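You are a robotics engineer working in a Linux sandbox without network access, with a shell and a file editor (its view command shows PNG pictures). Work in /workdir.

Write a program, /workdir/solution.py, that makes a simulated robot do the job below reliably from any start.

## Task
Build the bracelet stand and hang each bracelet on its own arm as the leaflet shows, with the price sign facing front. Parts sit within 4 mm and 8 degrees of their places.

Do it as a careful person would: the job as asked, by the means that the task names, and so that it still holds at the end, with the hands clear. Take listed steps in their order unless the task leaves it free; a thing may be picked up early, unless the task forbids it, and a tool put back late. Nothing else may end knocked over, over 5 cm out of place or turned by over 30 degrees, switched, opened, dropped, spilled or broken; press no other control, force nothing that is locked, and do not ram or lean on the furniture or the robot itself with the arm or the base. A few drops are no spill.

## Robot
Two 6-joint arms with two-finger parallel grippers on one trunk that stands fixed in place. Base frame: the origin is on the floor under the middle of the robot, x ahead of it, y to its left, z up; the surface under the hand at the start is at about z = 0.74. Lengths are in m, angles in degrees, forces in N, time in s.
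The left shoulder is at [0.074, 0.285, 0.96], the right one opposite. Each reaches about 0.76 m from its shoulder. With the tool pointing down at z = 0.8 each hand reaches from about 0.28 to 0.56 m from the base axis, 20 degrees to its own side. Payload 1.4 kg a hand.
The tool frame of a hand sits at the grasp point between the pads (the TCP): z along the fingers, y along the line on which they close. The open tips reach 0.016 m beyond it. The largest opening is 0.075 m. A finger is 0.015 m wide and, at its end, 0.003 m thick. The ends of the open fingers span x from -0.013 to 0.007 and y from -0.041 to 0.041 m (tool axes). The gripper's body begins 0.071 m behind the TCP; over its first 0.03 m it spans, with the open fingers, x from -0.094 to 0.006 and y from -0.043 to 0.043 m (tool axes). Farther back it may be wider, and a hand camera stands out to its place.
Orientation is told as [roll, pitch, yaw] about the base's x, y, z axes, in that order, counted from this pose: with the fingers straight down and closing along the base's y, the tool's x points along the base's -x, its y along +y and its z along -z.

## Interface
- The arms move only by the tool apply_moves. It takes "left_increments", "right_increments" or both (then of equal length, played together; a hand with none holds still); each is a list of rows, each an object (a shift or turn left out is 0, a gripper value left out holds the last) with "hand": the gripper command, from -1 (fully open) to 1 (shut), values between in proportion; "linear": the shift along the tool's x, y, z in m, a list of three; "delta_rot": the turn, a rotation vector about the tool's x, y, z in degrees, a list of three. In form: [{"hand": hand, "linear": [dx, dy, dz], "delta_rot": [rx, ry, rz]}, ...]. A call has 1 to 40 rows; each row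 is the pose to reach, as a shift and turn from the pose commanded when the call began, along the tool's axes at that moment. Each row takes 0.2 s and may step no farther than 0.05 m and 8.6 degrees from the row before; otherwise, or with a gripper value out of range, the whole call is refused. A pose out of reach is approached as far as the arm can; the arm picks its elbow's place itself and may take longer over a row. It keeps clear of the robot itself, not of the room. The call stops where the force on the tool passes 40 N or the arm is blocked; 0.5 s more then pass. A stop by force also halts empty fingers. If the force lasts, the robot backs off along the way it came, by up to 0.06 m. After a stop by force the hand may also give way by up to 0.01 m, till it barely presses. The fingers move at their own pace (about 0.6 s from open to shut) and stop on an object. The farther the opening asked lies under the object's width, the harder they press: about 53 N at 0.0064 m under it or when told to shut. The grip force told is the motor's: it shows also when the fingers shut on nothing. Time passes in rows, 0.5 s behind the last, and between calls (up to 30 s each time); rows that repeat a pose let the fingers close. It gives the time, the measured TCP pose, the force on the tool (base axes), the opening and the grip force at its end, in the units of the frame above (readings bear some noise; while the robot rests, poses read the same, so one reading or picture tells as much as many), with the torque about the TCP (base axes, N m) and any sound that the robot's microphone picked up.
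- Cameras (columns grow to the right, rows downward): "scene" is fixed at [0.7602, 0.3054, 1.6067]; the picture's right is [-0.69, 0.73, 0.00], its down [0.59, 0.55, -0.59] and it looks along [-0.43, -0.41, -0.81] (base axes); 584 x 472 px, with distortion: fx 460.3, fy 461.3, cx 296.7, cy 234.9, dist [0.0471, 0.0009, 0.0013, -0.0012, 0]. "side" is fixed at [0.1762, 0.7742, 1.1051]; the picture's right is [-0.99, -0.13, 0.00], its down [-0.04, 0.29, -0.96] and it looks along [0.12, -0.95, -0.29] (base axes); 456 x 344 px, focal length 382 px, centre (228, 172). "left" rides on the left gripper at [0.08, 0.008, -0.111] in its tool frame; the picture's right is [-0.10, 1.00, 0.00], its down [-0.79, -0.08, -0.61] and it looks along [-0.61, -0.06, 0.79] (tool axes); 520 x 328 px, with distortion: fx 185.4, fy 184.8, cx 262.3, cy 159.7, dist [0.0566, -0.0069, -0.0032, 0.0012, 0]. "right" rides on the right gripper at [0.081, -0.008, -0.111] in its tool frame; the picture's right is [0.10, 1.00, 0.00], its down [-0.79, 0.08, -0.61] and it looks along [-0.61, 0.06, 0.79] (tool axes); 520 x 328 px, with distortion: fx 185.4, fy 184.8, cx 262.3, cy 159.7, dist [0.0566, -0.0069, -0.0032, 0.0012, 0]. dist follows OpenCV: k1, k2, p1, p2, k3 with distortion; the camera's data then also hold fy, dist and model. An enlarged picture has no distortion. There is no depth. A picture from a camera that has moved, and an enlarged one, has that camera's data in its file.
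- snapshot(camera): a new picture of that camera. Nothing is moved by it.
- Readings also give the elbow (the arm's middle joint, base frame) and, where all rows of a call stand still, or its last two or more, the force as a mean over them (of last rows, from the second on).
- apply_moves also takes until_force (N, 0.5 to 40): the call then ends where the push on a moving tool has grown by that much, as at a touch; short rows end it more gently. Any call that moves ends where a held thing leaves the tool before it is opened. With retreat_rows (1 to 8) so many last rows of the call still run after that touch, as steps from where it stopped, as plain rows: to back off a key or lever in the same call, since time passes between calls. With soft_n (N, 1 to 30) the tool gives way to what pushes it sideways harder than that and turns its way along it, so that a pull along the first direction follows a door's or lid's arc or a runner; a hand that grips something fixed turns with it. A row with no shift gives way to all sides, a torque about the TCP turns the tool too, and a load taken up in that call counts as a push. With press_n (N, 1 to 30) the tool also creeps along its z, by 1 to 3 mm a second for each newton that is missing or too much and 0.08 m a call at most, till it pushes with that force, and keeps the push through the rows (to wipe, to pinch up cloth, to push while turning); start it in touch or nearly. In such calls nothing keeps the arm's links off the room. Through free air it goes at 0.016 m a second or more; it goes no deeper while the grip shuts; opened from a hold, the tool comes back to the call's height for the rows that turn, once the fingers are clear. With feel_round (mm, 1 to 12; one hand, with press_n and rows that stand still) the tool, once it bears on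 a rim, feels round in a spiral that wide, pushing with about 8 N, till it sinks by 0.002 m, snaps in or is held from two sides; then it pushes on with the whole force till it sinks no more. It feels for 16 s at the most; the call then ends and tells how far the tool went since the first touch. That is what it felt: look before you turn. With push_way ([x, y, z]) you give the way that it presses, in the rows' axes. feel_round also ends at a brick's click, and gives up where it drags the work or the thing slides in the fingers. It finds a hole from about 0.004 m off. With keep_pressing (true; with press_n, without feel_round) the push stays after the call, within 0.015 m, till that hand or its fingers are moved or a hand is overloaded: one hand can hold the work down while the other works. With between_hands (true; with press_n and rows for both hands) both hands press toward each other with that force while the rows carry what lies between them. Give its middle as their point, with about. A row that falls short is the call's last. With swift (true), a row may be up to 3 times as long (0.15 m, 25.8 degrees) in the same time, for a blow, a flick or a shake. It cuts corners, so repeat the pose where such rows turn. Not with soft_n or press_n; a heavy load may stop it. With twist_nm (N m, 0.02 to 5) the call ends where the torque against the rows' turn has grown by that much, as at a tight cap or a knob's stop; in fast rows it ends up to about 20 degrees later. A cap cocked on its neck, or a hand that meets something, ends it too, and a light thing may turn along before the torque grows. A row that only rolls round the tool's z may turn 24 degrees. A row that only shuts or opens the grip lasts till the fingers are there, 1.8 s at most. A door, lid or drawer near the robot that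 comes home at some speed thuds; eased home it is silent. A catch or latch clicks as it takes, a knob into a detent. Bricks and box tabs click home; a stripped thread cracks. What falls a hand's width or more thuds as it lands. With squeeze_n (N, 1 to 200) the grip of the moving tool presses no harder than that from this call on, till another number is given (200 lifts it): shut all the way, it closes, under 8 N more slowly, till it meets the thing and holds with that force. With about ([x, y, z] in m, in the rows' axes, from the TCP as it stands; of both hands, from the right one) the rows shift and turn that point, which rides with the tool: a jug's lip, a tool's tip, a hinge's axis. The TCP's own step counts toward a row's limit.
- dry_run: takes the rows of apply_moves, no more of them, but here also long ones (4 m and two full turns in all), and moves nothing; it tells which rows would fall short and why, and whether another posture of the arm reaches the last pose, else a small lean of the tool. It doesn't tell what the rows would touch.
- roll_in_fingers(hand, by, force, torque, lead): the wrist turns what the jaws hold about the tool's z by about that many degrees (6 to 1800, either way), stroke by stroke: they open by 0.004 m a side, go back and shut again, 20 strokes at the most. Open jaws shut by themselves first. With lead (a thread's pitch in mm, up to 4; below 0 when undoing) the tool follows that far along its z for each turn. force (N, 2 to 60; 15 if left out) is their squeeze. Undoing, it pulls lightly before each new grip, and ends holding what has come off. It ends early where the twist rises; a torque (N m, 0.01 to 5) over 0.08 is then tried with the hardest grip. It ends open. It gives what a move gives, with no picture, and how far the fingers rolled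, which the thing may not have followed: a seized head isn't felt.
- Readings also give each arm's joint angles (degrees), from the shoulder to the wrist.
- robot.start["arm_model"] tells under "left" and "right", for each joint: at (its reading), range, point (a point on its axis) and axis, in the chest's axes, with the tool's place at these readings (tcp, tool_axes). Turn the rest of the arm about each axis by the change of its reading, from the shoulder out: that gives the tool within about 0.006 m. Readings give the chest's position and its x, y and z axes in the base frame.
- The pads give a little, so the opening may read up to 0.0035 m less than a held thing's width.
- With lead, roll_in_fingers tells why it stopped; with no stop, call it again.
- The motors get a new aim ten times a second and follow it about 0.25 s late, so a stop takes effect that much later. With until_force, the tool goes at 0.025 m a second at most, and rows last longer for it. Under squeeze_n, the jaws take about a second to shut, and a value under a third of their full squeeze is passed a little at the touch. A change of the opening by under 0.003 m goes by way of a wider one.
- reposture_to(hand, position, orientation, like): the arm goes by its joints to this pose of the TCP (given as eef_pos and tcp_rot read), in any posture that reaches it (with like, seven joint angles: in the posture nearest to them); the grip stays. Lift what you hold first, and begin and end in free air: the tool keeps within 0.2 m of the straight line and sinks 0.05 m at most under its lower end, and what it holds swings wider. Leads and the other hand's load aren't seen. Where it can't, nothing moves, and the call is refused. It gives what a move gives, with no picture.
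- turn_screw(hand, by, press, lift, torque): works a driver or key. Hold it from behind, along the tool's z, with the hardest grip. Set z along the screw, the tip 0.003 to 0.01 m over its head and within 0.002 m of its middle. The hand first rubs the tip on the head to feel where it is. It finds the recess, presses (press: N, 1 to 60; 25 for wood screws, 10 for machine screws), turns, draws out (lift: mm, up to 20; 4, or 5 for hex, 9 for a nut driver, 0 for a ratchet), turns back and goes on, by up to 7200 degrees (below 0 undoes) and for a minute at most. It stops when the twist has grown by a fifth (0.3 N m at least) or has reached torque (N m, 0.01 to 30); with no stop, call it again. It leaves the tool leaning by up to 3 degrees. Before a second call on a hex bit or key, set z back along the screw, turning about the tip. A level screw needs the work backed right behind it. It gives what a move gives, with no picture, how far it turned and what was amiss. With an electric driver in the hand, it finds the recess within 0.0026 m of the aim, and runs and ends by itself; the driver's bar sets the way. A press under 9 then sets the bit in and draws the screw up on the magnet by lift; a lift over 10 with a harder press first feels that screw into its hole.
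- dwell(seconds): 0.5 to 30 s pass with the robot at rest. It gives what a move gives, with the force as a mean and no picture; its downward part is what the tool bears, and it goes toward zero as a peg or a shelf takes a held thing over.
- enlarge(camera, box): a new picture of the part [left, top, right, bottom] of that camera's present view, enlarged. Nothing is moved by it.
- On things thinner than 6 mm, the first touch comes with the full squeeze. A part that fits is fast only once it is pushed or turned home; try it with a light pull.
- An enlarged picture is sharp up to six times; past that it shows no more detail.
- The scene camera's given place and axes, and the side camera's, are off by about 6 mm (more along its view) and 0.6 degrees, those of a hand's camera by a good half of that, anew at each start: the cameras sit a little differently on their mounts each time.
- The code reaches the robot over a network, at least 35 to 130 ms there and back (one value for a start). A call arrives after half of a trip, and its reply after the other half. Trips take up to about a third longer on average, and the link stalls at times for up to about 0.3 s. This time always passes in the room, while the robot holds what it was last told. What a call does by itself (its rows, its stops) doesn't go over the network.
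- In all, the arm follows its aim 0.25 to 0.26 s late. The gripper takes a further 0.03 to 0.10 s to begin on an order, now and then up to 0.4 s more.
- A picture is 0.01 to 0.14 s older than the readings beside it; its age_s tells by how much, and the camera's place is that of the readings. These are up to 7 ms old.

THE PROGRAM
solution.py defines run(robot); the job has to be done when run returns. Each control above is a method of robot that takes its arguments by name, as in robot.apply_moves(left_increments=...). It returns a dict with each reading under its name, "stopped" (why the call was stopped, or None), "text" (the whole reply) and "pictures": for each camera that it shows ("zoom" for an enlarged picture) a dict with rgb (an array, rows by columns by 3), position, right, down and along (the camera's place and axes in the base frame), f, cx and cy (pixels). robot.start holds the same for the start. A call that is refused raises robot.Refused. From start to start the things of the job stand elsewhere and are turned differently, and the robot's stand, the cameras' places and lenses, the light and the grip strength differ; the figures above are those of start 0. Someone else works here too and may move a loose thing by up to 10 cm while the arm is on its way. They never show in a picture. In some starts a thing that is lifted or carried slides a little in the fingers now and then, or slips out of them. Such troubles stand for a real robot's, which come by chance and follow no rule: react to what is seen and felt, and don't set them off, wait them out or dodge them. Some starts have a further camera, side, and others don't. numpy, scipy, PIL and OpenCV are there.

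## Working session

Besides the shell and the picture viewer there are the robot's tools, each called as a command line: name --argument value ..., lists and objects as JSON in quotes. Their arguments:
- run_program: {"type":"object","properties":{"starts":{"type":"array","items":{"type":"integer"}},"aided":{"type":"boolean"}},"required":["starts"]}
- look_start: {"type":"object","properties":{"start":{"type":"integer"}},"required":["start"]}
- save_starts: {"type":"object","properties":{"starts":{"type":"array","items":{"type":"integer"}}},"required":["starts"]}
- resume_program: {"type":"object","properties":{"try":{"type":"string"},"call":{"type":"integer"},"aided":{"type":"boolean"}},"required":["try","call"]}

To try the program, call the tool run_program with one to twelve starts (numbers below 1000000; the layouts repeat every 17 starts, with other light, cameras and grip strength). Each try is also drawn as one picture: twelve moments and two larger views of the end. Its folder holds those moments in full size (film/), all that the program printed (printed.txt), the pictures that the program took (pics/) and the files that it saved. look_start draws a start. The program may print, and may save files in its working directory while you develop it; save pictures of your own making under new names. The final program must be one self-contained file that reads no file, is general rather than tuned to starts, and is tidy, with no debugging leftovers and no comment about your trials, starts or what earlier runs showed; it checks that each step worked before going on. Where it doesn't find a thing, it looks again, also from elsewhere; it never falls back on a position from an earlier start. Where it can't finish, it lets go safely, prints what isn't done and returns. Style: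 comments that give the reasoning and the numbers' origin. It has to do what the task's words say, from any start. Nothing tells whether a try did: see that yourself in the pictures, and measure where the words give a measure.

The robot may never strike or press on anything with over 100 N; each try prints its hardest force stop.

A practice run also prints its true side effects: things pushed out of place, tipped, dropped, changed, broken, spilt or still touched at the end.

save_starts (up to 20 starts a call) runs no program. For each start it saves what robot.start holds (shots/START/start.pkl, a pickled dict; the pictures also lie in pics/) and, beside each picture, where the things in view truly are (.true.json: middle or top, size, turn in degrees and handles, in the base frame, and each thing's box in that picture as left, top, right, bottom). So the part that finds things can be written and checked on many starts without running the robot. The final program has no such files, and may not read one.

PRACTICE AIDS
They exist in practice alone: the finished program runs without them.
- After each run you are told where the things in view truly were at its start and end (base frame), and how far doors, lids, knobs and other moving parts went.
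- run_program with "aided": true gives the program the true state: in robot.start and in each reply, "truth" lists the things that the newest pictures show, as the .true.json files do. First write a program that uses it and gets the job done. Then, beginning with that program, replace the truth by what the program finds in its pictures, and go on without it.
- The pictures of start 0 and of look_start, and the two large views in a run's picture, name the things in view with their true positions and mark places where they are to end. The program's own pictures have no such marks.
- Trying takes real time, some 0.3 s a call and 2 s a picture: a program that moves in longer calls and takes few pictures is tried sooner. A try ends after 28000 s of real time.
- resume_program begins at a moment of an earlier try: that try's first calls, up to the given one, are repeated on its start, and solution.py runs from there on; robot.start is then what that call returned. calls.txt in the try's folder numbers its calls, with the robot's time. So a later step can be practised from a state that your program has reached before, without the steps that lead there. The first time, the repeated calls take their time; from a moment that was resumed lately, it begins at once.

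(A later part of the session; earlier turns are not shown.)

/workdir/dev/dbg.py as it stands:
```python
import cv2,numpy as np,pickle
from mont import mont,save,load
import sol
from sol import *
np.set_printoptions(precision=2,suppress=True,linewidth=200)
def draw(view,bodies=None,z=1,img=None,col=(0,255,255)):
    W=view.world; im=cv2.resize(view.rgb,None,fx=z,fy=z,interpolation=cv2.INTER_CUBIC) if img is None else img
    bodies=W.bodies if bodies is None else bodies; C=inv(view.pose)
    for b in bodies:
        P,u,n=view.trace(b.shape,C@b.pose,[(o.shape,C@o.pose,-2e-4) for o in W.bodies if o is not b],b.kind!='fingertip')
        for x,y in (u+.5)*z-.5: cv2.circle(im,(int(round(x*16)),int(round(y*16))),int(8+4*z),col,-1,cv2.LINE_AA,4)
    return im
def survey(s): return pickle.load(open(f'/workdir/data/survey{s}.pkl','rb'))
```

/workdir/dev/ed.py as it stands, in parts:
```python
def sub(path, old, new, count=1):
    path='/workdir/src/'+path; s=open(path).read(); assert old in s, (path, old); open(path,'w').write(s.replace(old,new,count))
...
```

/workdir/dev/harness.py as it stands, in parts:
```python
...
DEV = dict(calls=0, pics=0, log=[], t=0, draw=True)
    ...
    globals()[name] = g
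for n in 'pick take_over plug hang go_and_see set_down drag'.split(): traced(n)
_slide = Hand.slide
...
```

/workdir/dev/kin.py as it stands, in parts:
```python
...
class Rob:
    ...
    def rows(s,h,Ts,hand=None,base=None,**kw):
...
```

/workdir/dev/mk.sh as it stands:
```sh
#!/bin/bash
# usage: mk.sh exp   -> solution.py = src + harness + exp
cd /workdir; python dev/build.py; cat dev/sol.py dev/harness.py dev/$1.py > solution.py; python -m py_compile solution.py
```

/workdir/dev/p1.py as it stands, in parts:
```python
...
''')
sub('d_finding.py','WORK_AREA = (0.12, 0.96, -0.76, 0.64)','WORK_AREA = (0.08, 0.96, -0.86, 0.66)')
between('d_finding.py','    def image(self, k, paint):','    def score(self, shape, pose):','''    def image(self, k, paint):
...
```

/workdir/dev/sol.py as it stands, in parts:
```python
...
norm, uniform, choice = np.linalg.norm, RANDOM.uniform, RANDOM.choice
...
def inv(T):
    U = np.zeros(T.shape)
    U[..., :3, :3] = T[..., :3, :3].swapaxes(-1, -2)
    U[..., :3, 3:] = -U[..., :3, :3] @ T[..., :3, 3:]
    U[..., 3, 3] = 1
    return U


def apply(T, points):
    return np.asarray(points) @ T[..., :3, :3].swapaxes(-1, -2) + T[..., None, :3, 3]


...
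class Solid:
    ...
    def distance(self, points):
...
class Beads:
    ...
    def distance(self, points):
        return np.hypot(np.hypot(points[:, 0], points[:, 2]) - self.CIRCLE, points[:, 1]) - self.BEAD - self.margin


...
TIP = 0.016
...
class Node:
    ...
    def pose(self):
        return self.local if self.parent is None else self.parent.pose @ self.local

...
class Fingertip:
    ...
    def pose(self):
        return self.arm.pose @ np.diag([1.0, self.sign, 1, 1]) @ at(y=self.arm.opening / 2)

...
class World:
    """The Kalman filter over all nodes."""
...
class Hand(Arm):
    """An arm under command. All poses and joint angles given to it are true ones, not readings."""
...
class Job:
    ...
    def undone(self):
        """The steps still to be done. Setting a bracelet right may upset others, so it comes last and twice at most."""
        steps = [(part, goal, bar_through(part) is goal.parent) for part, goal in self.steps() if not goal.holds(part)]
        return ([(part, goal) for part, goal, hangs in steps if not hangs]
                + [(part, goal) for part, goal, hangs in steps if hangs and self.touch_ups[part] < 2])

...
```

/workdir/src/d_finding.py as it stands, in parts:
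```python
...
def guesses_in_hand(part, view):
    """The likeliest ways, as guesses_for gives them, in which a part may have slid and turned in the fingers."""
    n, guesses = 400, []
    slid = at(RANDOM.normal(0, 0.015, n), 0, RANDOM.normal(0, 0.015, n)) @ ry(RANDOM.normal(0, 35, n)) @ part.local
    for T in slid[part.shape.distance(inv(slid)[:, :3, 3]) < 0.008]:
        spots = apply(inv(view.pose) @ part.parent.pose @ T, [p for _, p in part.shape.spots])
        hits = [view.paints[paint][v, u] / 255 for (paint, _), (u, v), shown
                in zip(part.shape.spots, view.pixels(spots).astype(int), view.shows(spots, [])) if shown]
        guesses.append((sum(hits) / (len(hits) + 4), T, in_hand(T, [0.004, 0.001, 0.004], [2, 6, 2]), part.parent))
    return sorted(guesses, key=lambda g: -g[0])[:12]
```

```bash
cd /workdir/dev; export OMP_NUM_THREADS=1 OPENBLAS_NUM_THREADS=1; python - <<'E'
from ed import *
sub('d_finding.py','''slid[part.shape.distance(inv(slid)[:, :3, 3]) < 0.008]''','''slid[part.shape.distance(apply(inv(slid), [(0, 0, TIP / 2)])[:, 0]) < 0.003]''')
E
cp exp3.py exp13.py; cat >> exp13.py <<'E'
START=int(os.getcwd().split('start')[-1]); RNG=np.random.default_rng(START)
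KEEP=lambda k: 'post' in k or k in ('bar','cone')
_steps=Job.steps
def steps(self):
    skip=DEV.setdefault('skip',[])
    return [s for s in _steps(self) if KEEP(s[0].kind) and s[0] not in skip and s[1].parent not in skip]
Job.steps=steps
_travel=Hand.travel
def travel(self,pose,*a,**k):
    seen=DEV.setdefault('carried',[])
    if self.held and k.get('short') and self.held not in seen:
        seen.append(self.held)
        if RNG.uniform()<(.8 if self.held.kind=='cone' else .45): DEV['inject']=self
    try: return _travel(self,pose,*a,**k)
    finally: DEV['inject']=None
Hand.travel=travel
_call4=World.call
def call4(self,control,**a):
    hand=DEV.get('inject')
    if hand and control=='apply_moves':
        DEV['inject']=None; (key,rows),=a.items(); k=int(RNG.uniform(.25,.9)*len(rows)); rows=rows[:k+3]
        rows[k]['hand']=float(1-2*(hand.opening+.012)/.075); _call4(self,control,**{key:rows}); print('DROP',hand.held.kind,'at',hand.held.pose[:3,3]*1e3)
        r=_call4(self,control,**{key:[{'hand':1.0}]*5}); return dict(r,stopped='DROP '+hand.held.kind)
    return _call4(self,control,**a)
World.call=call4
_recover2=Job.recover
def recover2(self,trouble,failures):
    _recover2(self,trouble,failures)
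    if failures==5 and self.undone(): DEV['skip'].append(self.undone()[0][0]); DEV['sum'].append('SKIP')
Job.recover=recover2
_verdict=verdict
def verdict(robot): return ' '.join(x for x in _verdict(robot).split('BAD sign')[0].split())
DEV['cap']=1000
E
python build.py; sed -i "s/for n in 'pick take_over plug hang go_and_see set_down drag'/for n in 'pick take_over plug hang go_and_see set_down drag find_socket'/" harness.py
cat > t58.py <<'E'
from pk import *
from mont import load as L
E
timeout 500 python t39.py 0 3 2>&1 | tail -8; cat t39.py
```

```text
0 base 8/2 ['pink 1/10', 'black 1/10', 'green 3/9', 'orange 1/11'] doubt [] 14s
3 base 4/0 ['black 2/9', 'green 1/11', 'orange 2/9', 'red 3/11'] doubt [] 13s
from dbg import *
from feas import layout
import time,sys,io,contextlib
def trial(s):
    job=Job(type('R',(),dict(start=load(s)))); W=job.world; t0=time.time()
    def sv():
        i=0; V=[]
        for h,k,r,p in survey(s):
            for a in W.arms: a.read(r)
            if k in('open','shut'):
                v=View(W,h,p); arm=W.cameras[h].parent; m=Match(v,[Fingertip(arm,1),Fingertip(arm,-1)],6,.8)
                if m.score>.55: m.commit()
                W.remove(v)
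            elif k=='view':
                if i%7!=1: V.append(View(W,h,p)); V[-1].attach(None)
                i+=1
        return V
    job.survey=sv; doubt=[]; job.look_closer=lambda b,*a:doubt.append(b.kind)
    pic=dict(load(s)['pictures']['scene']); 
    K=np.array([[pic['f'],0,pic['cx']],[0,pic['fy'],pic['cy']],[0,0,1]]); K2=K.copy(); K2[1,1]=K2[0,0]
    pic['rgb']=cv2.undistort(pic['rgb'],K,np.array(pic['dist']),None,K2)
    sol.picture=lambda w,n:View(w,n,pic)
    with contextlib.redirect_stdout(io.StringIO()): job.take_stock()
    L=layout(s); fix=L['base'][1]@inv(job.things['base'].pose); out=[]
    for n,b in job.things.items():
        c=[T for k,T in L.values() if k==b.kind]
        if c:
            d,a=gap(chain(np.array(c),b.shape.turns),fix@b.pose); i=np.argmin(d+a/1000)
            if d[i]>.012 or a[i]>8: out.append(f'{n} {d[i]*1e3:.0f}/{a[i]:.0f}')
    print(s,'base %.0f/%.0f'%tuple(np.array(gap(L['base'][1],job.things['base'].pose))*[1e3,1]),out,'doubt',doubt,'%.0fs'%(time.time()-t0),flush=True)
for s in sys.argv[1:]: trial(int(s))
```

```bash
cd /workdir/dev; export OMP_NUM_THREADS=1 OPENBLAS_NUM_THREADS=1; sed -e 's/    L=layout(s); fix/    job.things["tall post"].forget(); job.things["tall post"].fallen=True; job.things["bar 1"].forget(); job.things["bar 1"].fallen=True; t0=time.time(); sv0=sv\n    def sv2():\n        V=sv0(); V.append(View(W,"scene",pic)); V[-1].compare(np.roll(job.first_sight,0,0)); return V\n    job.survey=sv2; job.take_stock()\n    b=job.things["bar 2"]; sol.picture=lambda w,n,p=None:View(w,n,pic); sol.go_and_see=lambda *a,**k:False; Hand.park=lambda s:0; find_socket(b); print(b.fallen)\n    L=layout(s); fix/' t39.py > t59.py; timeout 500 python t59.py 0 3 2>&1 | tail -18; cd ..; bash dev/mk.sh exp13
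```

```text
   seek tall post 0.96 [ 374.58 -493.98  746.28] False
   seek bar 0.92 [359.77  82.17 756.53] False
   side 2 scene 1.00
True
0 base 9/2 ['pink 1/10', 'black 1/10', 'green 2/9', 'orange 2/11'] doubt [] 9s
   seek tall post 0.95 [ 452.99 -442.33  745.93] False
   seek bar 0.96 [522.96 217.08 756.45] False
   side 2 scene 0.92
True
3 base 4/0 ['pink 1/10', 'blue 1/9', 'black 2/10', 'green 2/10', 'orange 2/11', 'red 2/10'] doubt [] 9s
```

run_program --starts '[119,120,121,122,123,124,125,126,127,128,129,130]' --aided true

```text
start 119: the program ran to its end; ended at 1761 s after 611 calls; force stops 0; side effects: none; picture: runs/039_start119/film.png
truly, at the start (base frame, m): stand base middle [0.278, -0.158, 0.753], turned -104.0 degrees; short post middle [0.593, -0.492, 0.785], turned 150.0 degrees; linen bracelet bar middle [0.361, 0.088, 0.756], turned -60.0 degrees; medium post middle [0.394, -0.343, 0.818], turned -91.0 degrees; linen bracelet bar middle [0.381, 0.259, 0.756], turned -1.0 degrees; tall post middle [0.39, -0.483, 0.846], turned -91.0 degrees; linen bracelet bar middle [0.498, -0.082, 0.756], turned 93.0 degrees; red stone bracelet middle [0.231, -0.444, 0.786], turned -91.0 degrees; orange stone bracelet middle [0.228, 0.093, 0.786], turned -77.0 degrees; green stone bracelet middle [0.215, 0.146, 0.786], turned -77.0 degrees; black stone bracelet middle [0.232, -0.334, 0.786], turned -91.0 degrees; blue stone bracelet middle [0.232, -0.389, 0.786], turned -91.0 degrees; pink stone bracelet middle [0.241, 0.037, 0.786], turned -77.0 degrees; bracelet price sign middle [0.325, -0.372, 0.779], turned -91.0 degrees; ring cone middle [0.336, -0.548, 0.776], turned 177.0 degrees; bracelet holder middle [0.228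, 0.091, 0.754], turned -77.0 degrees
truly, at the end (base frame, m): stand base middle [0.314, -0.154, 0.753], turned -105.0 degrees; short post middle [0.27, -0.143, 0.793], turned -105.0 degrees; linen bracelet bar middle [0.36, 0.091, 0.756], turned -50.0 degrees; medium post middle [0.343, -0.162, 0.82], turned -105.0 degrees; linen bracelet bar middle [0.406, 0.099, 0.756], turned -50.0 degrees; tall post middle [0.416, -0.181, 0.848], turned -105.0 degrees; linen bracelet bar middle [0.582, -0.171, 0.757], turned -170.0 degrees; red stone bracelet middle [0.231, -0.444, 0.786], turned -91.0 degrees; orange stone bracelet middle [0.228, 0.093, 0.786], turned -77.0 degrees; green stone bracelet middle [0.215, 0.146, 0.786], turned -77.0 degrees; black stone bracelet middle [0.232, -0.334, 0.786], turned -91.0 degrees; blue stone bracelet middle [0.232, -0.389, 0.786], turned -91.0 degrees; pink stone bracelet middle [0.241, 0.037, 0.786], turned -77.0 degrees; bracelet price sign middle [0.325, -0.372, 0.779], turned -91.0 degrees; ring cone middle [0.336, -0.548, 0.776], turned 177.0 degrees; bracelet holder middle [0.232, -0.39, 0.754], turned -91.0 degrees
truth: BAD bar [-248.6 27. -80. ] 55 BAD bar [ -52.9 234.3 -134. ] -65 BAD bar [ -52.9 159.3 -189. ] -65 BAD cone [319.9 232.2 -14. ] 0
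tall:38 medium:37 short:41 [c185 p52 right arm: DROP bar] [c236 p58 the left arm would meet the robot's body] [c273 p63 left arm: DROP bar] [c358 p88 the bar is not in its place] [c420 p100 the bar is not in its place] SKIP [c462 p104 left arm: DROP bar] [c543 p128 the bar is not in its place] | calls 610 cpu 247 real 1619

start 120: the program ran to its end; ended at 1276 s after 471 calls; force stops 0; side effects: none; picture: runs/039_start120/film.png
truly, at the start (base frame, m): stand base middle [0.476, 0.041, 0.753], turned 87.0 degrees; short post middle [0.292, -0.088, 0.785], turned 7.0 degrees; linen bracelet bar middle [0.464, 0.258, 0.756], turned -93.0 degrees; medium post middle [0.602, -0.174, 0.818], turned -75.0 degrees; linen bracelet bar middle [0.527, 0.256, 0.756], turned 93.0 degrees; tall post middle [0.638, -0.309, 0.846], turned -75.0 degrees; linen bracelet bar middle [0.606, 0.28, 0.756], turned -75.0 degrees; red stone bracelet middle [0.439, -0.23, 0.786], turned -78.0 degrees; orange stone bracelet middle [0.372, 0.323, 0.786], turned -77.0 degrees; green stone bracelet middle [0.359, 0.377, 0.786], turned -77.0 degrees; black stone bracelet middle [0.417, -0.122, 0.786], turned -78.0 degrees; blue stone bracelet middle [0.428, -0.176, 0.786], turned -78.0 degrees; pink stone bracelet middle [0.385, 0.267, 0.786], turned -77.0 degrees; bracelet price sign middle [0.544, -0.22, 0.779], turned -75.0 degrees; ring cone middle [0.28, -0.269, 0.776], turned 105.0 degrees; bracelet holder middle [0.372, 0.322, 0.754], turned -77.0 degrees
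truly, at the end (base frame, m): stand base middle [0.476, 0.041, 0.753], turned 87.0 degrees; short post middle [0.521, 0.039, 0.793], turned 87.0 degrees; linen bracelet bar middle [0.371, 0.047, 0.946], turned -94.0 degrees; medium post middle [0.446, 0.043, 0.82], turned -93.0 degrees; linen bracelet bar middle [0.446, 0.043, 0.891], turned 87.0 degrees; tall post middle [0.371, 0.047, 0.848], turned -4.0 degrees; linen bracelet bar middle [0.521, 0.038, 0.836], turned -93.0 degrees; red stone bracelet middle [0.439, -0.23, 0.786], turned -78.0 degrees; orange stone bracelet middle [0.372, 0.323, 0.786], turned -77.0 degrees; green stone bracelet middle [0.359, 0.377, 0.786], turned -77.0 degrees; black stone bracelet middle [0.417, -0.122, 0.786], turned -78.0 degrees; blue stone bracelet middle [0.428, -0.176, 0.786], turned -78.0 degrees; pink stone bracelet middle [0.385, 0.267, 0.786], turned -77.0 degrees; bracelet price sign middle [0.544, -0.221, 0.779], turned -75.0 degrees; ring cone middle [0.624, 0.047, 0.764], turned 130.0 degrees; bracelet holder middle [0.372, 0.322, 0.754], turned -77.0 degrees
truth: BAD cone [-41.3 -38.5 -26. ] 0
short:29 [c80 p15 right arm: DROP medium post] medium:59 tall:34 bar:37 bar:29 bar:30 [c312 p91 left arm: DROP cone] [c340 p91 left arm: no free way] [c366 p91 the cone has no grasp that brings it to its place] [c392 p91 the cone has no grasp that brings it to its place] [c421 p91 the cone has no grasp that brings it to its place] SKIP | calls 470 cpu 144 real 1129

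start 121: the program ran to its end; ended at 1564 s after 588 calls; force stops 0; side effects: none; picture: runs/039_start121/film.png
truly, at the start (base frame, m): stand base middle [0.311, -0.024, 0.753], turned -90.0 degrees; short post middle [0.347, -0.238, 0.785], turned -173.0 degrees; linen bracelet bar middle [0.398, 0.225, 0.756], turned -86.0 degrees; medium post middle [0.522, -0.231, 0.818], turned -93.0 degrees; linen bracelet bar middle [0.539, 0.028, 0.756], turned 93.0 degrees; tall post middle [0.514, -0.371, 0.846], turned -93.0 degrees; linen bracelet bar middle [0.471, 0.207, 0.756], turned 96.0 degrees; red stone bracelet middle [0.236, -0.369, 0.786], turned -78.0 degrees; orange stone bracelet middle [0.246, 0.222, 0.786], turned -89.0 degrees; green stone bracelet middle [0.245, 0.277, 0.786], turned -89.0 degrees; black stone bracelet middle [0.212, -0.262, 0.786], turned -78.0 degrees; blue stone bracelet middle [0.224, -0.315, 0.786], turned -78.0 degrees; pink stone bracelet middle [0.247, 0.165, 0.786], turned -89.0 degrees; bracelet price sign middle [0.452, -0.257, 0.779], turned -93.0 degrees; ring cone middle [0.596, -0.202, 0.776], turned 135.0 degrees; bracelet holder middle [0.246, 0.221, 0.754], turned -89.0 degrees
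truly, at the end (base frame, m): stand base middle [0.311, -0.024, 0.753], turned -90.0 degrees; short post middle [0.266, -0.024, 0.793], turned -90.0 degrees; linen bracelet bar middle [0.266, -0.024, 0.836], turned -89.0 degrees; medium post middle [0.363, 0.008, 0.778], turned -74.0 degrees; linen bracelet bar middle [0.416, -0.025, 0.946], turned 90.0 degrees; tall post middle [0.416, -0.025, 0.848], turned -90.0 degrees; linen bracelet bar middle [0.471, 0.207, 0.756], turned 96.0 degrees; red stone bracelet middle [0.236, -0.369, 0.786], turned -78.0 degrees; orange stone bracelet middle [0.246, 0.221, 0.786], turned -89.0 degrees; green stone bracelet middle [0.245, 0.276, 0.786], turned -89.0 degrees; black stone bracelet middle [0.212, -0.262, 0.786], turned -78.0 degrees; blue stone bracelet middle [0.224, -0.315, 0.786], turned -78.0 degrees; pink stone bracelet middle [0.247, 0.163, 0.786], turned -89.0 degrees; bracelet price sign middle [0.452, -0.257, 0.779], turned -93.0 degrees; ring cone middle [0.203, -0.079, 0.79], turned -63.0 degrees; bracelet holder middle [0.224, -0.317, 0.754], turned -78.0 degrees
truth: BAD medium post [-32. 23. -42.] 16 BAD bar [ 0. -74. -55.] 1
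tall:37 [c90 p19 right arm: DROP medium post] [c149 p29 the medium post is not in its place] [c195 p34 the medium post is not in its place] [c242 p40 the medium post is not in its place] [c285 p44 the medium post is not in its place] SKIP short:34 bar:46 bar:40 [c454 p98 right arm: DROP cone] cone:51 | calls 587 cpu 216 real 1365

start 122: the program ran to its end; ended at 1546 s after 420 calls; force stops 0; side effects: none; picture: runs/039_start122/film.png
truly, at the start (base frame, m): stand base middle [0.349, -0.124, 0.753], turned -96.0 degrees; short post middle [0.666, -0.325, 0.785], turned -137.0 degrees; linen bracelet bar middle [0.399, 0.131, 0.756], turned -90.0 degrees; medium post middle [0.469, -0.301, 0.818], turned -97.0 degrees; linen bracelet bar middle [0.452, 0.212, 0.756], turned 92.0 degrees; tall post middle [0.451, -0.44, 0.846], turned -97.0 degrees; linen bracelet bar middle [0.517, 0.218, 0.756], turned -88.0 degrees; red stone bracelet middle [0.258, -0.402, 0.786], turned -87.0 degrees; orange stone bracelet middle [0.268, 0.095, 0.786], turned -81.0 degrees; green stone bracelet middle [0.259, 0.149, 0.786], turned -81.0 degrees; black stone bracelet middle [0.252, -0.292, 0.786], turned -87.0 degrees; blue stone bracelet middle [0.255, -0.347, 0.786], turned -87.0 degrees; pink stone bracelet middle [0.278, 0.038, 0.786], turned -81.0 degrees; bracelet price sign middle [0.397, -0.322, 0.779], turned -97.0 degrees; ring cone middle [0.595, -0.289, 0.776], turned -143.0 degrees; bracelet holder middle [0.268, 0.094, 0.754], turned -81.0 degrees
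truly, at the end (base frame, m): stand base middle [0.349, -0.124, 0.753], turned -96.0 degrees; short post middle [0.422, -0.32, 0.776], turned -21.0 degrees; linen bracelet bar middle [0.399, 0.131, 0.756], turned -90.0 degrees; medium post middle [0.431, -0.178, 0.834], turned -104.0 degrees; linen bracelet bar middle [0.452, 0.212, 0.756], turned 92.0 degrees; tall post middle [0.453, -0.133, 0.848], turned -96.0 degrees; linen bracelet bar middle [0.517, 0.218, 0.756], turned -88.0 degrees; red stone bracelet middle [0.258, -0.402, 0.786], turned -87.0 degrees; orange stone bracelet middle [0.268, 0.095, 0.786], turned -81.0 degrees; green stone bracelet middle [0.259, 0.149, 0.786], turned -81.0 degrees; black stone bracelet middle [0.252, -0.292, 0.786], turned -87.0 degrees; blue stone bracelet middle [0.255, -0.347, 0.786], turned -87.0 degrees; pink stone bracelet middle [0.278, 0.038, 0.786], turned -81.0 degrees; bracelet price sign middle [0.397, -0.322, 0.779], turned -97.0 degrees; ring cone middle [0.595, -0.289, 0.776], turned -143.0 degrees; bracelet holder middle [0.255, -0.349, 0.754], turned -87.0 degrees
truth: BAD short post [187.3 139.1 -17. ] -15 BAD medium post [45.1 58.2 14. ] -8 BAD bar [-258.8 69.1 -80. ] 6 BAD bar [-258.8 -5.9 -135. ] 6 BAD bar [-258.8 -80.9 -190. ] 6 BAD cone [ 83.4 370.9 -14. ] 0
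tall:38 [c90 p17 right arm: DROP medium post] [c129 p24 the medium post has no grasp that brings it to its place] [c181 p37 the medium post is not in its place] [c228 p50 the medium post is not in its place] [c281 p63 the medium post is not in its place] SKIP [c340 p75 right arm: DROP short post] [c377 p83 the short post has no grasp that brings it to its place] | calls 419 cpu 539 real 1683

start 123: the program ran to its end; ended at 1860 s after 711 calls; force stops 0; side effects: none; picture: runs/039_start123/film.png
truly, at the start (base frame, m): stand base middle [0.373, -0.04, 0.753], turned -98.0 degrees; short post middle [0.592, -0.12, 0.785], turned 94.0 degrees; linen bracelet bar middle [0.423, 0.193, 0.756], turned -88.0 degrees; medium post middle [0.553, -0.27, 0.818], turned -103.0 degrees; linen bracelet bar middle [0.492, 0.222, 0.756], turned -82.0 degrees; tall post middle [0.521, -0.407, 0.846], turned -103.0 degrees; linen bracelet bar middle [0.591, 0.087, 0.756], turned -88.0 degrees; red stone bracelet middle [0.336, -0.367, 0.786], turned -68.0 degrees; orange stone bracelet middle [0.319, 0.223, 0.786], turned -70.0 degrees; green stone bracelet middle [0.3, 0.275, 0.786], turned -70.0 degrees; black stone bracelet middle [0.294, -0.265, 0.786], turned -68.0 degrees; blue stone bracelet middle [0.315, -0.316, 0.786], turned -68.0 degrees; pink stone bracelet middle [0.338, 0.169, 0.786], turned -70.0 degrees; bracelet price sign middle [0.48, -0.284, 0.779], turned -103.0 degrees; ring cone middle [0.64, -0.279, 0.776], turned 77.0 degrees; bracelet holder middle [0.319, 0.222, 0.754], turned -70.0 degrees
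truly, at the end (base frame, m): stand base middle [0.373, -0.04, 0.753], turned -98.0 degrees; short post middle [0.328, -0.033, 0.793], turned 172.0 degrees; linen bracelet bar middle [0.485, 0.21, 0.757], turned 114.0 degrees; medium post middle [0.403, -0.044, 0.82], turned 172.0 degrees; linen bracelet bar middle [0.403, -0.044, 0.891], turned -99.0 degrees; tall post middle [0.477, -0.055, 0.848], turned -98.0 degrees; linen bracelet bar middle [0.477, -0.055, 0.946], turned -99.0 degrees; red stone bracelet middle [0.336, -0.367, 0.786], turned -68.0 degrees; orange stone bracelet middle [0.319, 0.223, 0.786], turned -70.0 degrees; green stone bracelet middle [0.3, 0.275, 0.786], turned -70.0 degrees; black stone bracelet middle [0.294, -0.265, 0.786], turned -68.0 degrees; blue stone bracelet middle [0.315, -0.316, 0.786], turned -68.0 degrees; pink stone bracelet middle [0.338, 0.169, 0.786], turned -70.0 degrees; bracelet price sign middle [0.48, -0.284, 0.779], turned -103.0 degrees; ring cone middle [0.258, -0.078, 0.79], turned -162.0 degrees; bracelet holder middle [0.316, -0.317, 0.754], turned -68.0 degrees
truth: BAD bar [-0.2 76.3 55. ] -1
tall:32 [c82 p16 right arm: DROP medium post] medium:34 [c162 p34 right arm: DROP short post] short:51 bar:28 bar:41 [c329 p89 left arm: DROP bar] [c415 p115 the bar is not in its place] [c520 p138 the bar does not enter its joint] [c523 p138 the right arm would meet the robot's body] [c614 p162 the bar does not enter its joint] SKIP cone:38 | calls 710 cpu 140 real 1745

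start 124: the program ran to its end; ended at 1421 s after 519 calls; force stops 0; side effects: none; picture: runs/039_start124/film.png
truly, at the start (base frame, m): stand base middle [0.476, -0.159, 0.753], turned -83.0 degrees; short post middle [0.46, -0.317, 0.785], turned -179.0 degrees; linen bracelet bar middle [0.45, 0.086, 0.756], turned -97.0 degrees; medium post middle [0.59, -0.361, 0.818], turned -86.0 degrees; linen bracelet bar middle [0.534, 0.106, 0.756], turned -88.0 degrees; tall post middle [0.601, -0.501, 0.846], turned -86.0 degrees; linen bracelet bar middle [0.617, 0.105, 0.756], turned -89.0 degrees; red stone bracelet middle [0.353, -0.43, 0.786], turned -108.0 degrees; orange stone bracelet middle [0.336, 0.08, 0.786], turned -70.0 degrees; green stone bracelet middle [0.317, 0.132, 0.786], turned -70.0 degrees; black stone bracelet middle [0.386, -0.326, 0.786], turned -108.0 degrees; blue stone bracelet middle [0.37, -0.378, 0.786], turned -108.0 degrees; pink stone bracelet middle [0.356, 0.026, 0.786], turned -70.0 degrees; bracelet price sign middle [0.525, -0.396, 0.779], turned -86.0 degrees; ring cone middle [0.635, -0.418, 0.776], turned 85.0 degrees; bracelet holder middle [0.369, -0.379, 0.754], turned -108.0 degrees
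truly, at the end (base frame, m): stand base middle [0.476, -0.159, 0.753], turned -83.0 degrees; short post middle [0.432, -0.164, 0.793], turned -173.0 degrees; linen bracelet bar middle [0.432, -0.164, 0.836], turned -83.0 degrees; medium post middle [0.506, -0.155, 0.82], turned -83.0 degrees; linen bracelet bar middle [0.506, -0.155, 0.891], turned -83.0 degrees; tall post middle [0.58, -0.146, 0.848], turned -82.0 degrees; linen bracelet bar middle [0.581, -0.146, 0.946], turned 98.0 degrees; red stone bracelet middle [0.353, -0.43, 0.786], turned -108.0 degrees; orange stone bracelet middle [0.336, 0.08, 0.786], turned -70.0 degrees; green stone bracelet middle [0.317, 0.132, 0.786], turned -70.0 degrees; black stone bracelet middle [0.386, -0.328, 0.786], turned -108.0 degrees; blue stone bracelet middle [0.37, -0.378, 0.786], turned -108.0 degrees; pink stone bracelet middle [0.356, 0.026, 0.786], turned -70.0 degrees; bracelet price sign middle [0.525, -0.396, 0.779], turned -86.0 degrees; ring cone middle [0.375, -0.227, 0.79], turned -30.0 degrees; bracelet holder middle [0.369, -0.379, 0.754], turned -108.0 degrees
truth:
tall:39 medium:36 short:59 bar:46 bar:40 bar:40 [c310 p94 right arm: DROP cone] [c346 p98 the cone is not in its place] [c385 p102 the cone is not in its place] [c425 p106 the cone is not in its place] cone:31 | calls 518 cpu 97 real 1147

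start 125: the program ran to its end; ended at 1513 s after 595 calls; force stops 0; side effects: none; picture: runs/039_start125/film.png
truly, at the start (base frame, m): stand base middle [0.317, -0.001, 0.753], turned -89.0 degrees; short post middle [0.324, -0.32, 0.785], turned -62.0 degrees; linen bracelet bar middle [0.56, 0.147, 0.756], turned 92.0 degrees; medium post middle [0.628, -0.179, 0.818], turned -112.0 degrees; linen bracelet bar middle [0.353, 0.204, 0.756], turned -82.0 degrees; tall post middle [0.575, -0.309, 0.846], turned -112.0 degrees; linen bracelet bar middle [0.503, 0.147, 0.756], turned -91.0 degrees; red stone bracelet middle [0.216, -0.279, 0.786], turned -101.0 degrees; orange stone bracelet middle [0.24, 0.239, 0.786], turned -90.0 degrees; green stone bracelet middle [0.24, 0.294, 0.786], turned -90.0 degrees; black stone bracelet middle [0.237, -0.171, 0.786], turned -101.0 degrees; blue stone bracelet middle [0.226, -0.225, 0.786], turned -101.0 degrees; pink stone bracelet middle [0.241, 0.181, 0.786], turned -90.0 degrees; bracelet price sign middle [0.553, -0.181, 0.779], turned -112.0 degrees; ring cone middle [0.551, -0.098, 0.776], turned -109.0 degrees; bracelet holder middle [0.24, 0.238, 0.754], turned -90.0 degrees
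truly, at the end (base frame, m): stand base middle [0.317, -0.001, 0.753], turned -89.0 degrees; short post middle [0.272, -0.002, 0.793], turned 1.0 degrees; linen bracelet bar middle [0.422, 0.0, 0.946], turned 91.0 degrees; medium post middle [0.347, -0.001, 0.82], turned 2.0 degrees; linen bracelet bar middle [0.272, -0.002, 0.836], turned -90.0 degrees; tall post middle [0.422, 0.0, 0.848], turned -89.0 degrees; linen bracelet bar middle [0.346, -0.001, 0.891], turned -88.0 degrees; red stone bracelet middle [0.216, -0.279, 0.786], turned -101.0 degrees; orange stone bracelet middle [0.24, 0.239, 0.786], turned -90.0 degrees; green stone bracelet middle [0.24, 0.294, 0.786], turned -90.0 degrees; black stone bracelet middle [0.237, -0.171, 0.786], turned -101.0 degrees; blue stone bracelet middle [0.227, -0.225, 0.786], turned -101.0 degrees; pink stone bracelet middle [0.241, 0.181, 0.786], turned -90.0 degrees; bracelet price sign middle [0.553, -0.181, 0.779], turned -112.0 degrees; ring cone middle [0.21, -0.058, 0.79], turned 115.0 degrees; bracelet holder middle [0.226, -0.226, 0.754], turned -101.0 degrees
truth:
tall:29 medium:42 [c121 p32 right arm: DROP short post] short:49 [c210 p55 the bar is not in its place] [c274 p70 left arm: DROP bar] bar:56 bar:54 bar:40 [c469 p139 right arm: DROP cone] cone:60 | calls 594 cpu 77 real 1214

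start 126: the program ran to its end; ended at 718 s after 268 calls; force stops 0; side effects: none; picture: runs/039_start126/film.png
truly, at the start (base frame, m): stand base middle [0.506, -0.15, 0.753], turned -96.0 degrees; short post middle [0.55, -0.567, 0.785], turned 144.0 degrees; linen bracelet bar middle [0.547, 0.079, 0.756], turned -74.0 degrees; medium post middle [0.644, -0.329, 0.818], turned -97.0 degrees; linen bracelet bar middle [0.342, 0.185, 0.756], turned 85.0 degrees; tall post middle [0.627, -0.468, 0.846], turned -97.0 degrees; linen bracelet bar middle [0.686, 0.097, 0.756], turned 71.0 degrees; red stone bracelet middle [0.455, -0.428, 0.786], turned -80.0 degrees; orange stone bracelet middle [0.427, 0.102, 0.786], turned -92.0 degrees; green stone bracelet middle [0.429, 0.157, 0.786], turned -92.0 degrees; black stone bracelet middle [0.436, -0.319, 0.786], turned -80.0 degrees; blue stone bracelet middle [0.446, -0.373, 0.786], turned -80.0 degrees; pink stone bracelet middle [0.425, 0.044, 0.786], turned -92.0 degrees; bracelet price sign middle [0.573, -0.351, 0.779], turned -97.0 degrees; ring cone middle [0.448, -0.498, 0.776], turned -128.0 degrees; bracelet holder middle [0.446, -0.375, 0.754], turned -80.0 degrees
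truly, at the end (base frame, m): stand base middle [0.506, -0.15, 0.753], turned -96.0 degrees; short post middle [0.55, -0.567, 0.785], turned 144.0 degrees; linen bracelet bar middle [0.548, 0.08, 0.756], turned -74.0 degrees; medium post middle [0.483, 0.095, 0.752], turned 178.0 degrees; linen bracelet bar middle [0.342, 0.185, 0.756], turned 85.0 degrees; tall post middle [0.598, -0.324, 0.777], turned 85.0 degrees; linen bracelet bar middle [0.686, 0.097, 0.756], turned 71.0 degrees; red stone bracelet middle [0.455, -0.428, 0.786], turned -80.0 degrees; orange stone bracelet middle [0.427, 0.102, 0.786], turned -92.0 degrees; green stone bracelet middle [0.429, 0.157, 0.786], turned -92.0 degrees; black stone bracelet middle [0.436, -0.319, 0.786], turned -80.0 degrees; blue stone bracelet middle [0.446, -0.373, 0.786], turned -80.0 degrees; pink stone bracelet middle [0.424, 0.047, 0.786], turned -92.0 degrees; bracelet price sign middle [0.573, -0.351, 0.779], turned -97.0 degrees; ring cone middle [0.448, -0.498, 0.776], turned -128.0 degrees; bracelet holder middle [0.446, -0.375, 0.754], turned -80.0 degrees
truth: BAD short post [410.1 133.3 -8. ] -30 BAD medium post [-241.3 -77.5 -68. ] 4 BAD tall post [163.4 5.7 -71. ] 1 BAD bar [-233.1 63.7 -80. ] 22 BAD bar [-233.1 -11.3 -135. ] 22 BAD bar [-233.1 -86.3 -190. ] 22 BAD cone [297.2 87.7 -14. ] 0
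[c50 p4 right arm: DROP tall post] [c82 p4 the tall post has no grasp that brings it to its place] [c112 p4 the tall post has no grasp that brings it to its place] [c140 p4 the tall post has no grasp that brings it to its place] [c164 p4 the tall post has no grasp that brings it to its place] SKIP [c205 p8 right arm: DROP medium post] [c237 p14 the medium post is not in its place] | calls 267 cpu 56 real 590

start 127: the program ran to its end; ended at 1489 s after 609 calls; force stops 0; side effects: none; picture: runs/039_start127/film.png
truly, at the start (base frame, m): stand base middle [0.466, -0.098, 0.753], turned -88.0 degrees; short post middle [0.725, -0.495, 0.785], turned 77.0 degrees; linen bracelet bar middle [0.452, 0.151, 0.756], turned -96.0 degrees; medium post middle [0.536, -0.337, 0.818], turned -79.0 degrees; linen bracelet bar middle [0.529, 0.113, 0.756], turned -80.0 degrees; tall post middle [0.562, -0.475, 0.846], turned -79.0 degrees; linen bracelet bar middle [0.606, 0.168, 0.756], turned 85.0 degrees; red stone bracelet middle [0.361, -0.369, 0.786], turned -96.0 degrees; orange stone bracelet middle [0.352, 0.177, 0.786], turned -91.0 degrees; green stone bracelet middle [0.352, 0.232, 0.786], turned -91.0 degrees; black stone bracelet middle [0.374, -0.26, 0.786], turned -96.0 degrees; blue stone bracelet middle [0.367, -0.315, 0.786], turned -96.0 degrees; pink stone bracelet middle [0.351, 0.12, 0.786], turned -91.0 degrees; bracelet price sign middle [0.475, -0.379, 0.779], turned -79.0 degrees; ring cone middle [0.652, -0.372, 0.776], turned -80.0 degrees; bracelet holder middle [0.367, -0.316, 0.754], turned -96.0 degrees
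truly, at the end (base frame, m): stand base middle [0.466, -0.098, 0.753], turned -88.0 degrees; short post middle [0.421, -0.099, 0.793], turned 92.0 degrees; linen bracelet bar middle [0.42, -0.1, 0.836], turned -88.0 degrees; medium post middle [0.495, -0.097, 0.82], turned -88.0 degrees; linen bracelet bar middle [0.495, -0.097, 0.891], turned -88.0 degrees; tall post middle [0.571, -0.095, 0.848], turned -88.0 degrees; linen bracelet bar middle [0.571, -0.094, 0.946], turned -88.0 degrees; red stone bracelet middle [0.361, -0.369, 0.786], turned -96.0 degrees; orange stone bracelet middle [0.352, 0.177, 0.786], turned -91.0 degrees; green stone bracelet middle [0.352, 0.232, 0.786], turned -91.0 degrees; black stone bracelet middle [0.374, -0.26, 0.786], turned -96.0 degrees; blue stone bracelet middle [0.367, -0.315, 0.786], turned -96.0 degrees; pink stone bracelet middle [0.351, 0.12, 0.786], turned -91.0 degrees; bracelet price sign middle [0.475, -0.379, 0.779], turned -79.0 degrees; ring cone middle [0.36, -0.156, 0.79], turned -77.0 degrees; bracelet holder middle [0.367, -0.316, 0.754], turned -96.0 degrees
truth:
[c50 p4 right arm: DROP tall post] tall:77 [c172 p32 right arm: DROP medium post] medium:27 [c255 p53 right arm: DROP short post] short:53 bar:51 bar:49 [c454 p110 left arm: DROP bar] bar:49 cone:37 | calls 608 cpu 105 real 1254

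start 128: the program ran to its end; ended at 1835 s after 641 calls; force stops 0; side effects: none; picture: runs/039_start128/film.png
truly, at the start (base frame, m): stand base middle [0.388, -0.011, 0.753], turned -79.0 degrees; short post middle [0.426, -0.277, 0.785], turned 124.0 degrees; linen bracelet bar middle [0.426, 0.267, 0.756], turned -93.0 degrees; medium post middle [0.604, -0.211, 0.818], turned -108.0 degrees; linen bracelet bar middle [0.497, 0.272, 0.756], turned -101.0 degrees; tall post middle [0.561, -0.345, 0.846], turned -108.0 degrees; linen bracelet bar middle [0.591, 0.128, 0.756], turned 79.0 degrees; red stone bracelet middle [0.307, -0.32, 0.786], turned -69.0 degrees; orange stone bracelet middle [0.331, 0.228, 0.786], turned -96.0 degrees; green stone bracelet middle [0.337, 0.282, 0.786], turned -96.0 degrees; black stone bracelet middle [0.267, -0.217, 0.786], turned -69.0 degrees; blue stone bracelet middle [0.287, -0.268, 0.786], turned -69.0 degrees; pink stone bracelet middle [0.325, 0.17, 0.786], turned -96.0 degrees; bracelet price sign middle [0.531, -0.219, 0.779], turned -108.0 degrees; ring cone middle [0.394, -0.374, 0.776], turned -26.0 degrees; bracelet holder middle [0.331, 0.226, 0.754], turned -96.0 degrees
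truly, at the end (base frame, m): stand base middle [0.388, -0.011, 0.753], turned -79.0 degrees; short post middle [0.344, -0.019, 0.793], turned 101.0 degrees; linen bracelet bar middle [0.344, -0.019, 0.836], turned 101.0 degrees; medium post middle [0.418, -0.005, 0.82], turned -79.0 degrees; linen bracelet bar middle [0.418, -0.005, 0.891], turned 101.0 degrees; tall post middle [0.491, 0.01, 0.848], turned -79.0 degrees; linen bracelet bar middle [0.492, 0.01, 0.946], turned -79.0 degrees; red stone bracelet middle [0.307, -0.32, 0.786], turned -69.0 degrees; orange stone bracelet middle [0.331, 0.228, 0.786], turned -96.0 degrees; green stone bracelet middle [0.337, 0.282, 0.786], turned -96.0 degrees; black stone bracelet middle [0.267, -0.217, 0.786], turned -69.0 degrees; blue stone bracelet middle [0.287, -0.268, 0.786], turned -69.0 degrees; pink stone bracelet middle [0.325, 0.17, 0.786], turned -96.0 degrees; bracelet price sign middle [0.531, -0.219, 0.779], turned -108.0 degrees; ring cone middle [0.293, -0.085, 0.79], turned 16.0 degrees; bracelet holder middle [0.288, -0.27, 0.754], turned -69.0 degrees
truth:
tall:35 medium:27 [c111 p27 right arm: DROP short post] short:46 [c200 p48 left arm: DROP bar] [c300 p75 the bar does not enter its joint] bar:43 bar:50 bar:30 [c452 p122 right arm: DROP cone] [c500 p129 the cone has no grasp that brings it to its place] [c543 p136 the cone has no grasp that brings it to its place] cone:33 | calls 640 cpu 285 real 1704

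start 129: the program ran to its end; ended at 1097 s after 449 calls; force stops 0; side effects: none; picture: runs/039_start129/film.png
truly, at the start (base frame, m): stand base middle [0.423, -0.02, 0.753], turned -86.0 degrees; short post middle [0.25, -0.251, 0.785], turned -147.0 degrees; linen bracelet bar middle [0.397, 0.253, 0.756], turned -84.0 degrees; medium post middle [0.54, -0.275, 0.818], turned -113.0 degrees; linen bracelet bar middle [0.466, 0.242, 0.756], turned -84.0 degrees; tall post middle [0.485, -0.404, 0.846], turned -113.0 degrees; linen bracelet bar middle [0.552, 0.208, 0.756], turned 70.0 degrees; red stone bracelet middle [0.325, -0.304, 0.786], turned -89.0 degrees; orange stone bracelet middle [0.28, 0.235, 0.786], turned -98.0 degrees; green stone bracelet middle [0.288, 0.289, 0.786], turned -98.0 degrees; black stone bracelet middle [0.324, -0.194, 0.786], turned -89.0 degrees; blue stone bracelet middle [0.325, -0.249, 0.786], turned -89.0 degrees; pink stone bracelet middle [0.272, 0.178, 0.786], turned -98.0 degrees; bracelet price sign middle [0.466, -0.276, 0.779], turned -113.0 degrees; ring cone middle [0.441, -0.231, 0.776], turned 105.0 degrees; bracelet holder middle [0.28, 0.233, 0.754], turned -98.0 degrees
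truly, at the end (base frame, m): stand base middle [0.423, -0.02, 0.753], turned -86.0 degrees; short post middle [0.378, -0.023, 0.793], turned 4.0 degrees; linen bracelet bar middle [0.378, -0.023, 0.836], turned -86.0 degrees; medium post middle [0.452, -0.018, 0.82], turned -86.0 degrees; linen bracelet bar middle [0.452, -0.018, 0.891], turned -86.0 degrees; tall post middle [0.527, -0.012, 0.848], turned 4.0 degrees; linen bracelet bar middle [0.528, -0.012, 0.946], turned -86.0 degrees; red stone bracelet middle [0.325, -0.304, 0.786], turned -89.0 degrees; orange stone bracelet middle [0.28, 0.235, 0.786], turned -98.0 degrees; green stone bracelet middle [0.288, 0.289, 0.786], turned -98.0 degrees; black stone bracelet middle [0.322, -0.194, 0.786], turned -89.0 degrees; blue stone bracelet middle [0.324, -0.249, 0.786], turned -89.0 degrees; pink stone bracelet middle [0.272, 0.178, 0.786], turned -98.0 degrees; bracelet price sign middle [0.466, -0.276, 0.779], turned -113.0 degrees; ring cone middle [0.319, -0.083, 0.79], turned -168.0 degrees; bracelet holder middle [0.28, 0.233, 0.754], turned -98.0 degrees
truth:
[c49 p4 right arm: DROP tall post] tall:34 medium:46 short:43 bar:43 bar:40 bar:35 [c330 p92 right arm: DROP cone] cone:55 | calls 448 cpu 66 real 960

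start 130: the program ran to its end; ended at 1501 s after 648 calls; force stops 0; side effects: none; picture: runs/039_start130/film.png
truly, at the start (base frame, m): stand base middle [0.467, -0.113, 0.753], turned 82.0 degrees; short post middle [0.477, -0.4, 0.785], turned -10.0 degrees; linen bracelet bar middle [0.339, 0.211, 0.756], turned -89.0 degrees; medium post middle [0.613, -0.311, 0.818], turned -73.0 degrees; linen bracelet bar middle [0.539, 0.147, 0.756], turned -93.0 degrees; tall post middle [0.654, -0.444, 0.846], turned -73.0 degrees; linen bracelet bar middle [0.623, 0.129, 0.756], turned 94.0 degrees; red stone bracelet middle [0.346, -0.413, 0.786], turned -91.0 degrees; orange stone bracelet middle [0.448, 0.187, 0.786], turned -94.0 degrees; green stone bracelet middle [0.452, 0.242, 0.786], turned -94.0 degrees; black stone bracelet middle [0.349, -0.303, 0.786], turned -91.0 degrees; blue stone bracelet middle [0.348, -0.358, 0.786], turned -91.0 degrees; pink stone bracelet middle [0.443, 0.13, 0.786], turned -94.0 degrees; bracelet price sign middle [0.557, -0.359, 0.779], turned -73.0 degrees; ring cone middle [0.443, -0.28, 0.776], turned 98.0 degrees; bracelet holder middle [0.348, -0.359, 0.754], turned -91.0 degrees
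truly, at the end (base frame, m): stand base middle [0.467, -0.113, 0.753], turned 82.0 degrees; short post middle [0.511, -0.119, 0.793], turned -8.0 degrees; linen bracelet bar middle [0.363, -0.098, 0.946], turned -97.0 degrees; medium post middle [0.437, -0.109, 0.82], turned -98.0 degrees; linen bracelet bar middle [0.437, -0.109, 0.891], turned -98.0 degrees; tall post middle [0.363, -0.098, 0.848], turned 173.0 degrees; linen bracelet bar middle [0.511, -0.119, 0.836], turned 82.0 degrees; red stone bracelet middle [0.346, -0.413, 0.786], turned -91.0 degrees; orange stone bracelet middle [0.448, 0.187, 0.786], turned -94.0 degrees; green stone bracelet middle [0.452, 0.242, 0.786], turned -94.0 degrees; black stone bracelet middle [0.349, -0.303, 0.786], turned -91.0 degrees; blue stone bracelet middle [0.348, -0.358, 0.786], turned -91.0 degrees; pink stone bracelet middle [0.443, 0.13, 0.786], turned -94.0 degrees; bracelet price sign middle [0.557, -0.359, 0.779], turned -73.0 degrees; ring cone middle [0.581, -0.074, 0.79], turned -143.0 degrees; bracelet holder middle [0.348, -0.359, 0.754], turned -91.0 degrees
truth:
short:42 [c91 p17 right arm: DROP medium post] medium:67 [c209 p41 right arm: DROP tall post] tall:58 bar:27 [c338 p73 left arm: DROP bar] [c387 p79 the right arm would meet the robot's body] [c414 p80 the right arm would meet the robot's body] bar:41 bar:31 [c528 p112 right arm: DROP cone] cone:55 | calls 647 cpu 71 real 1234
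```

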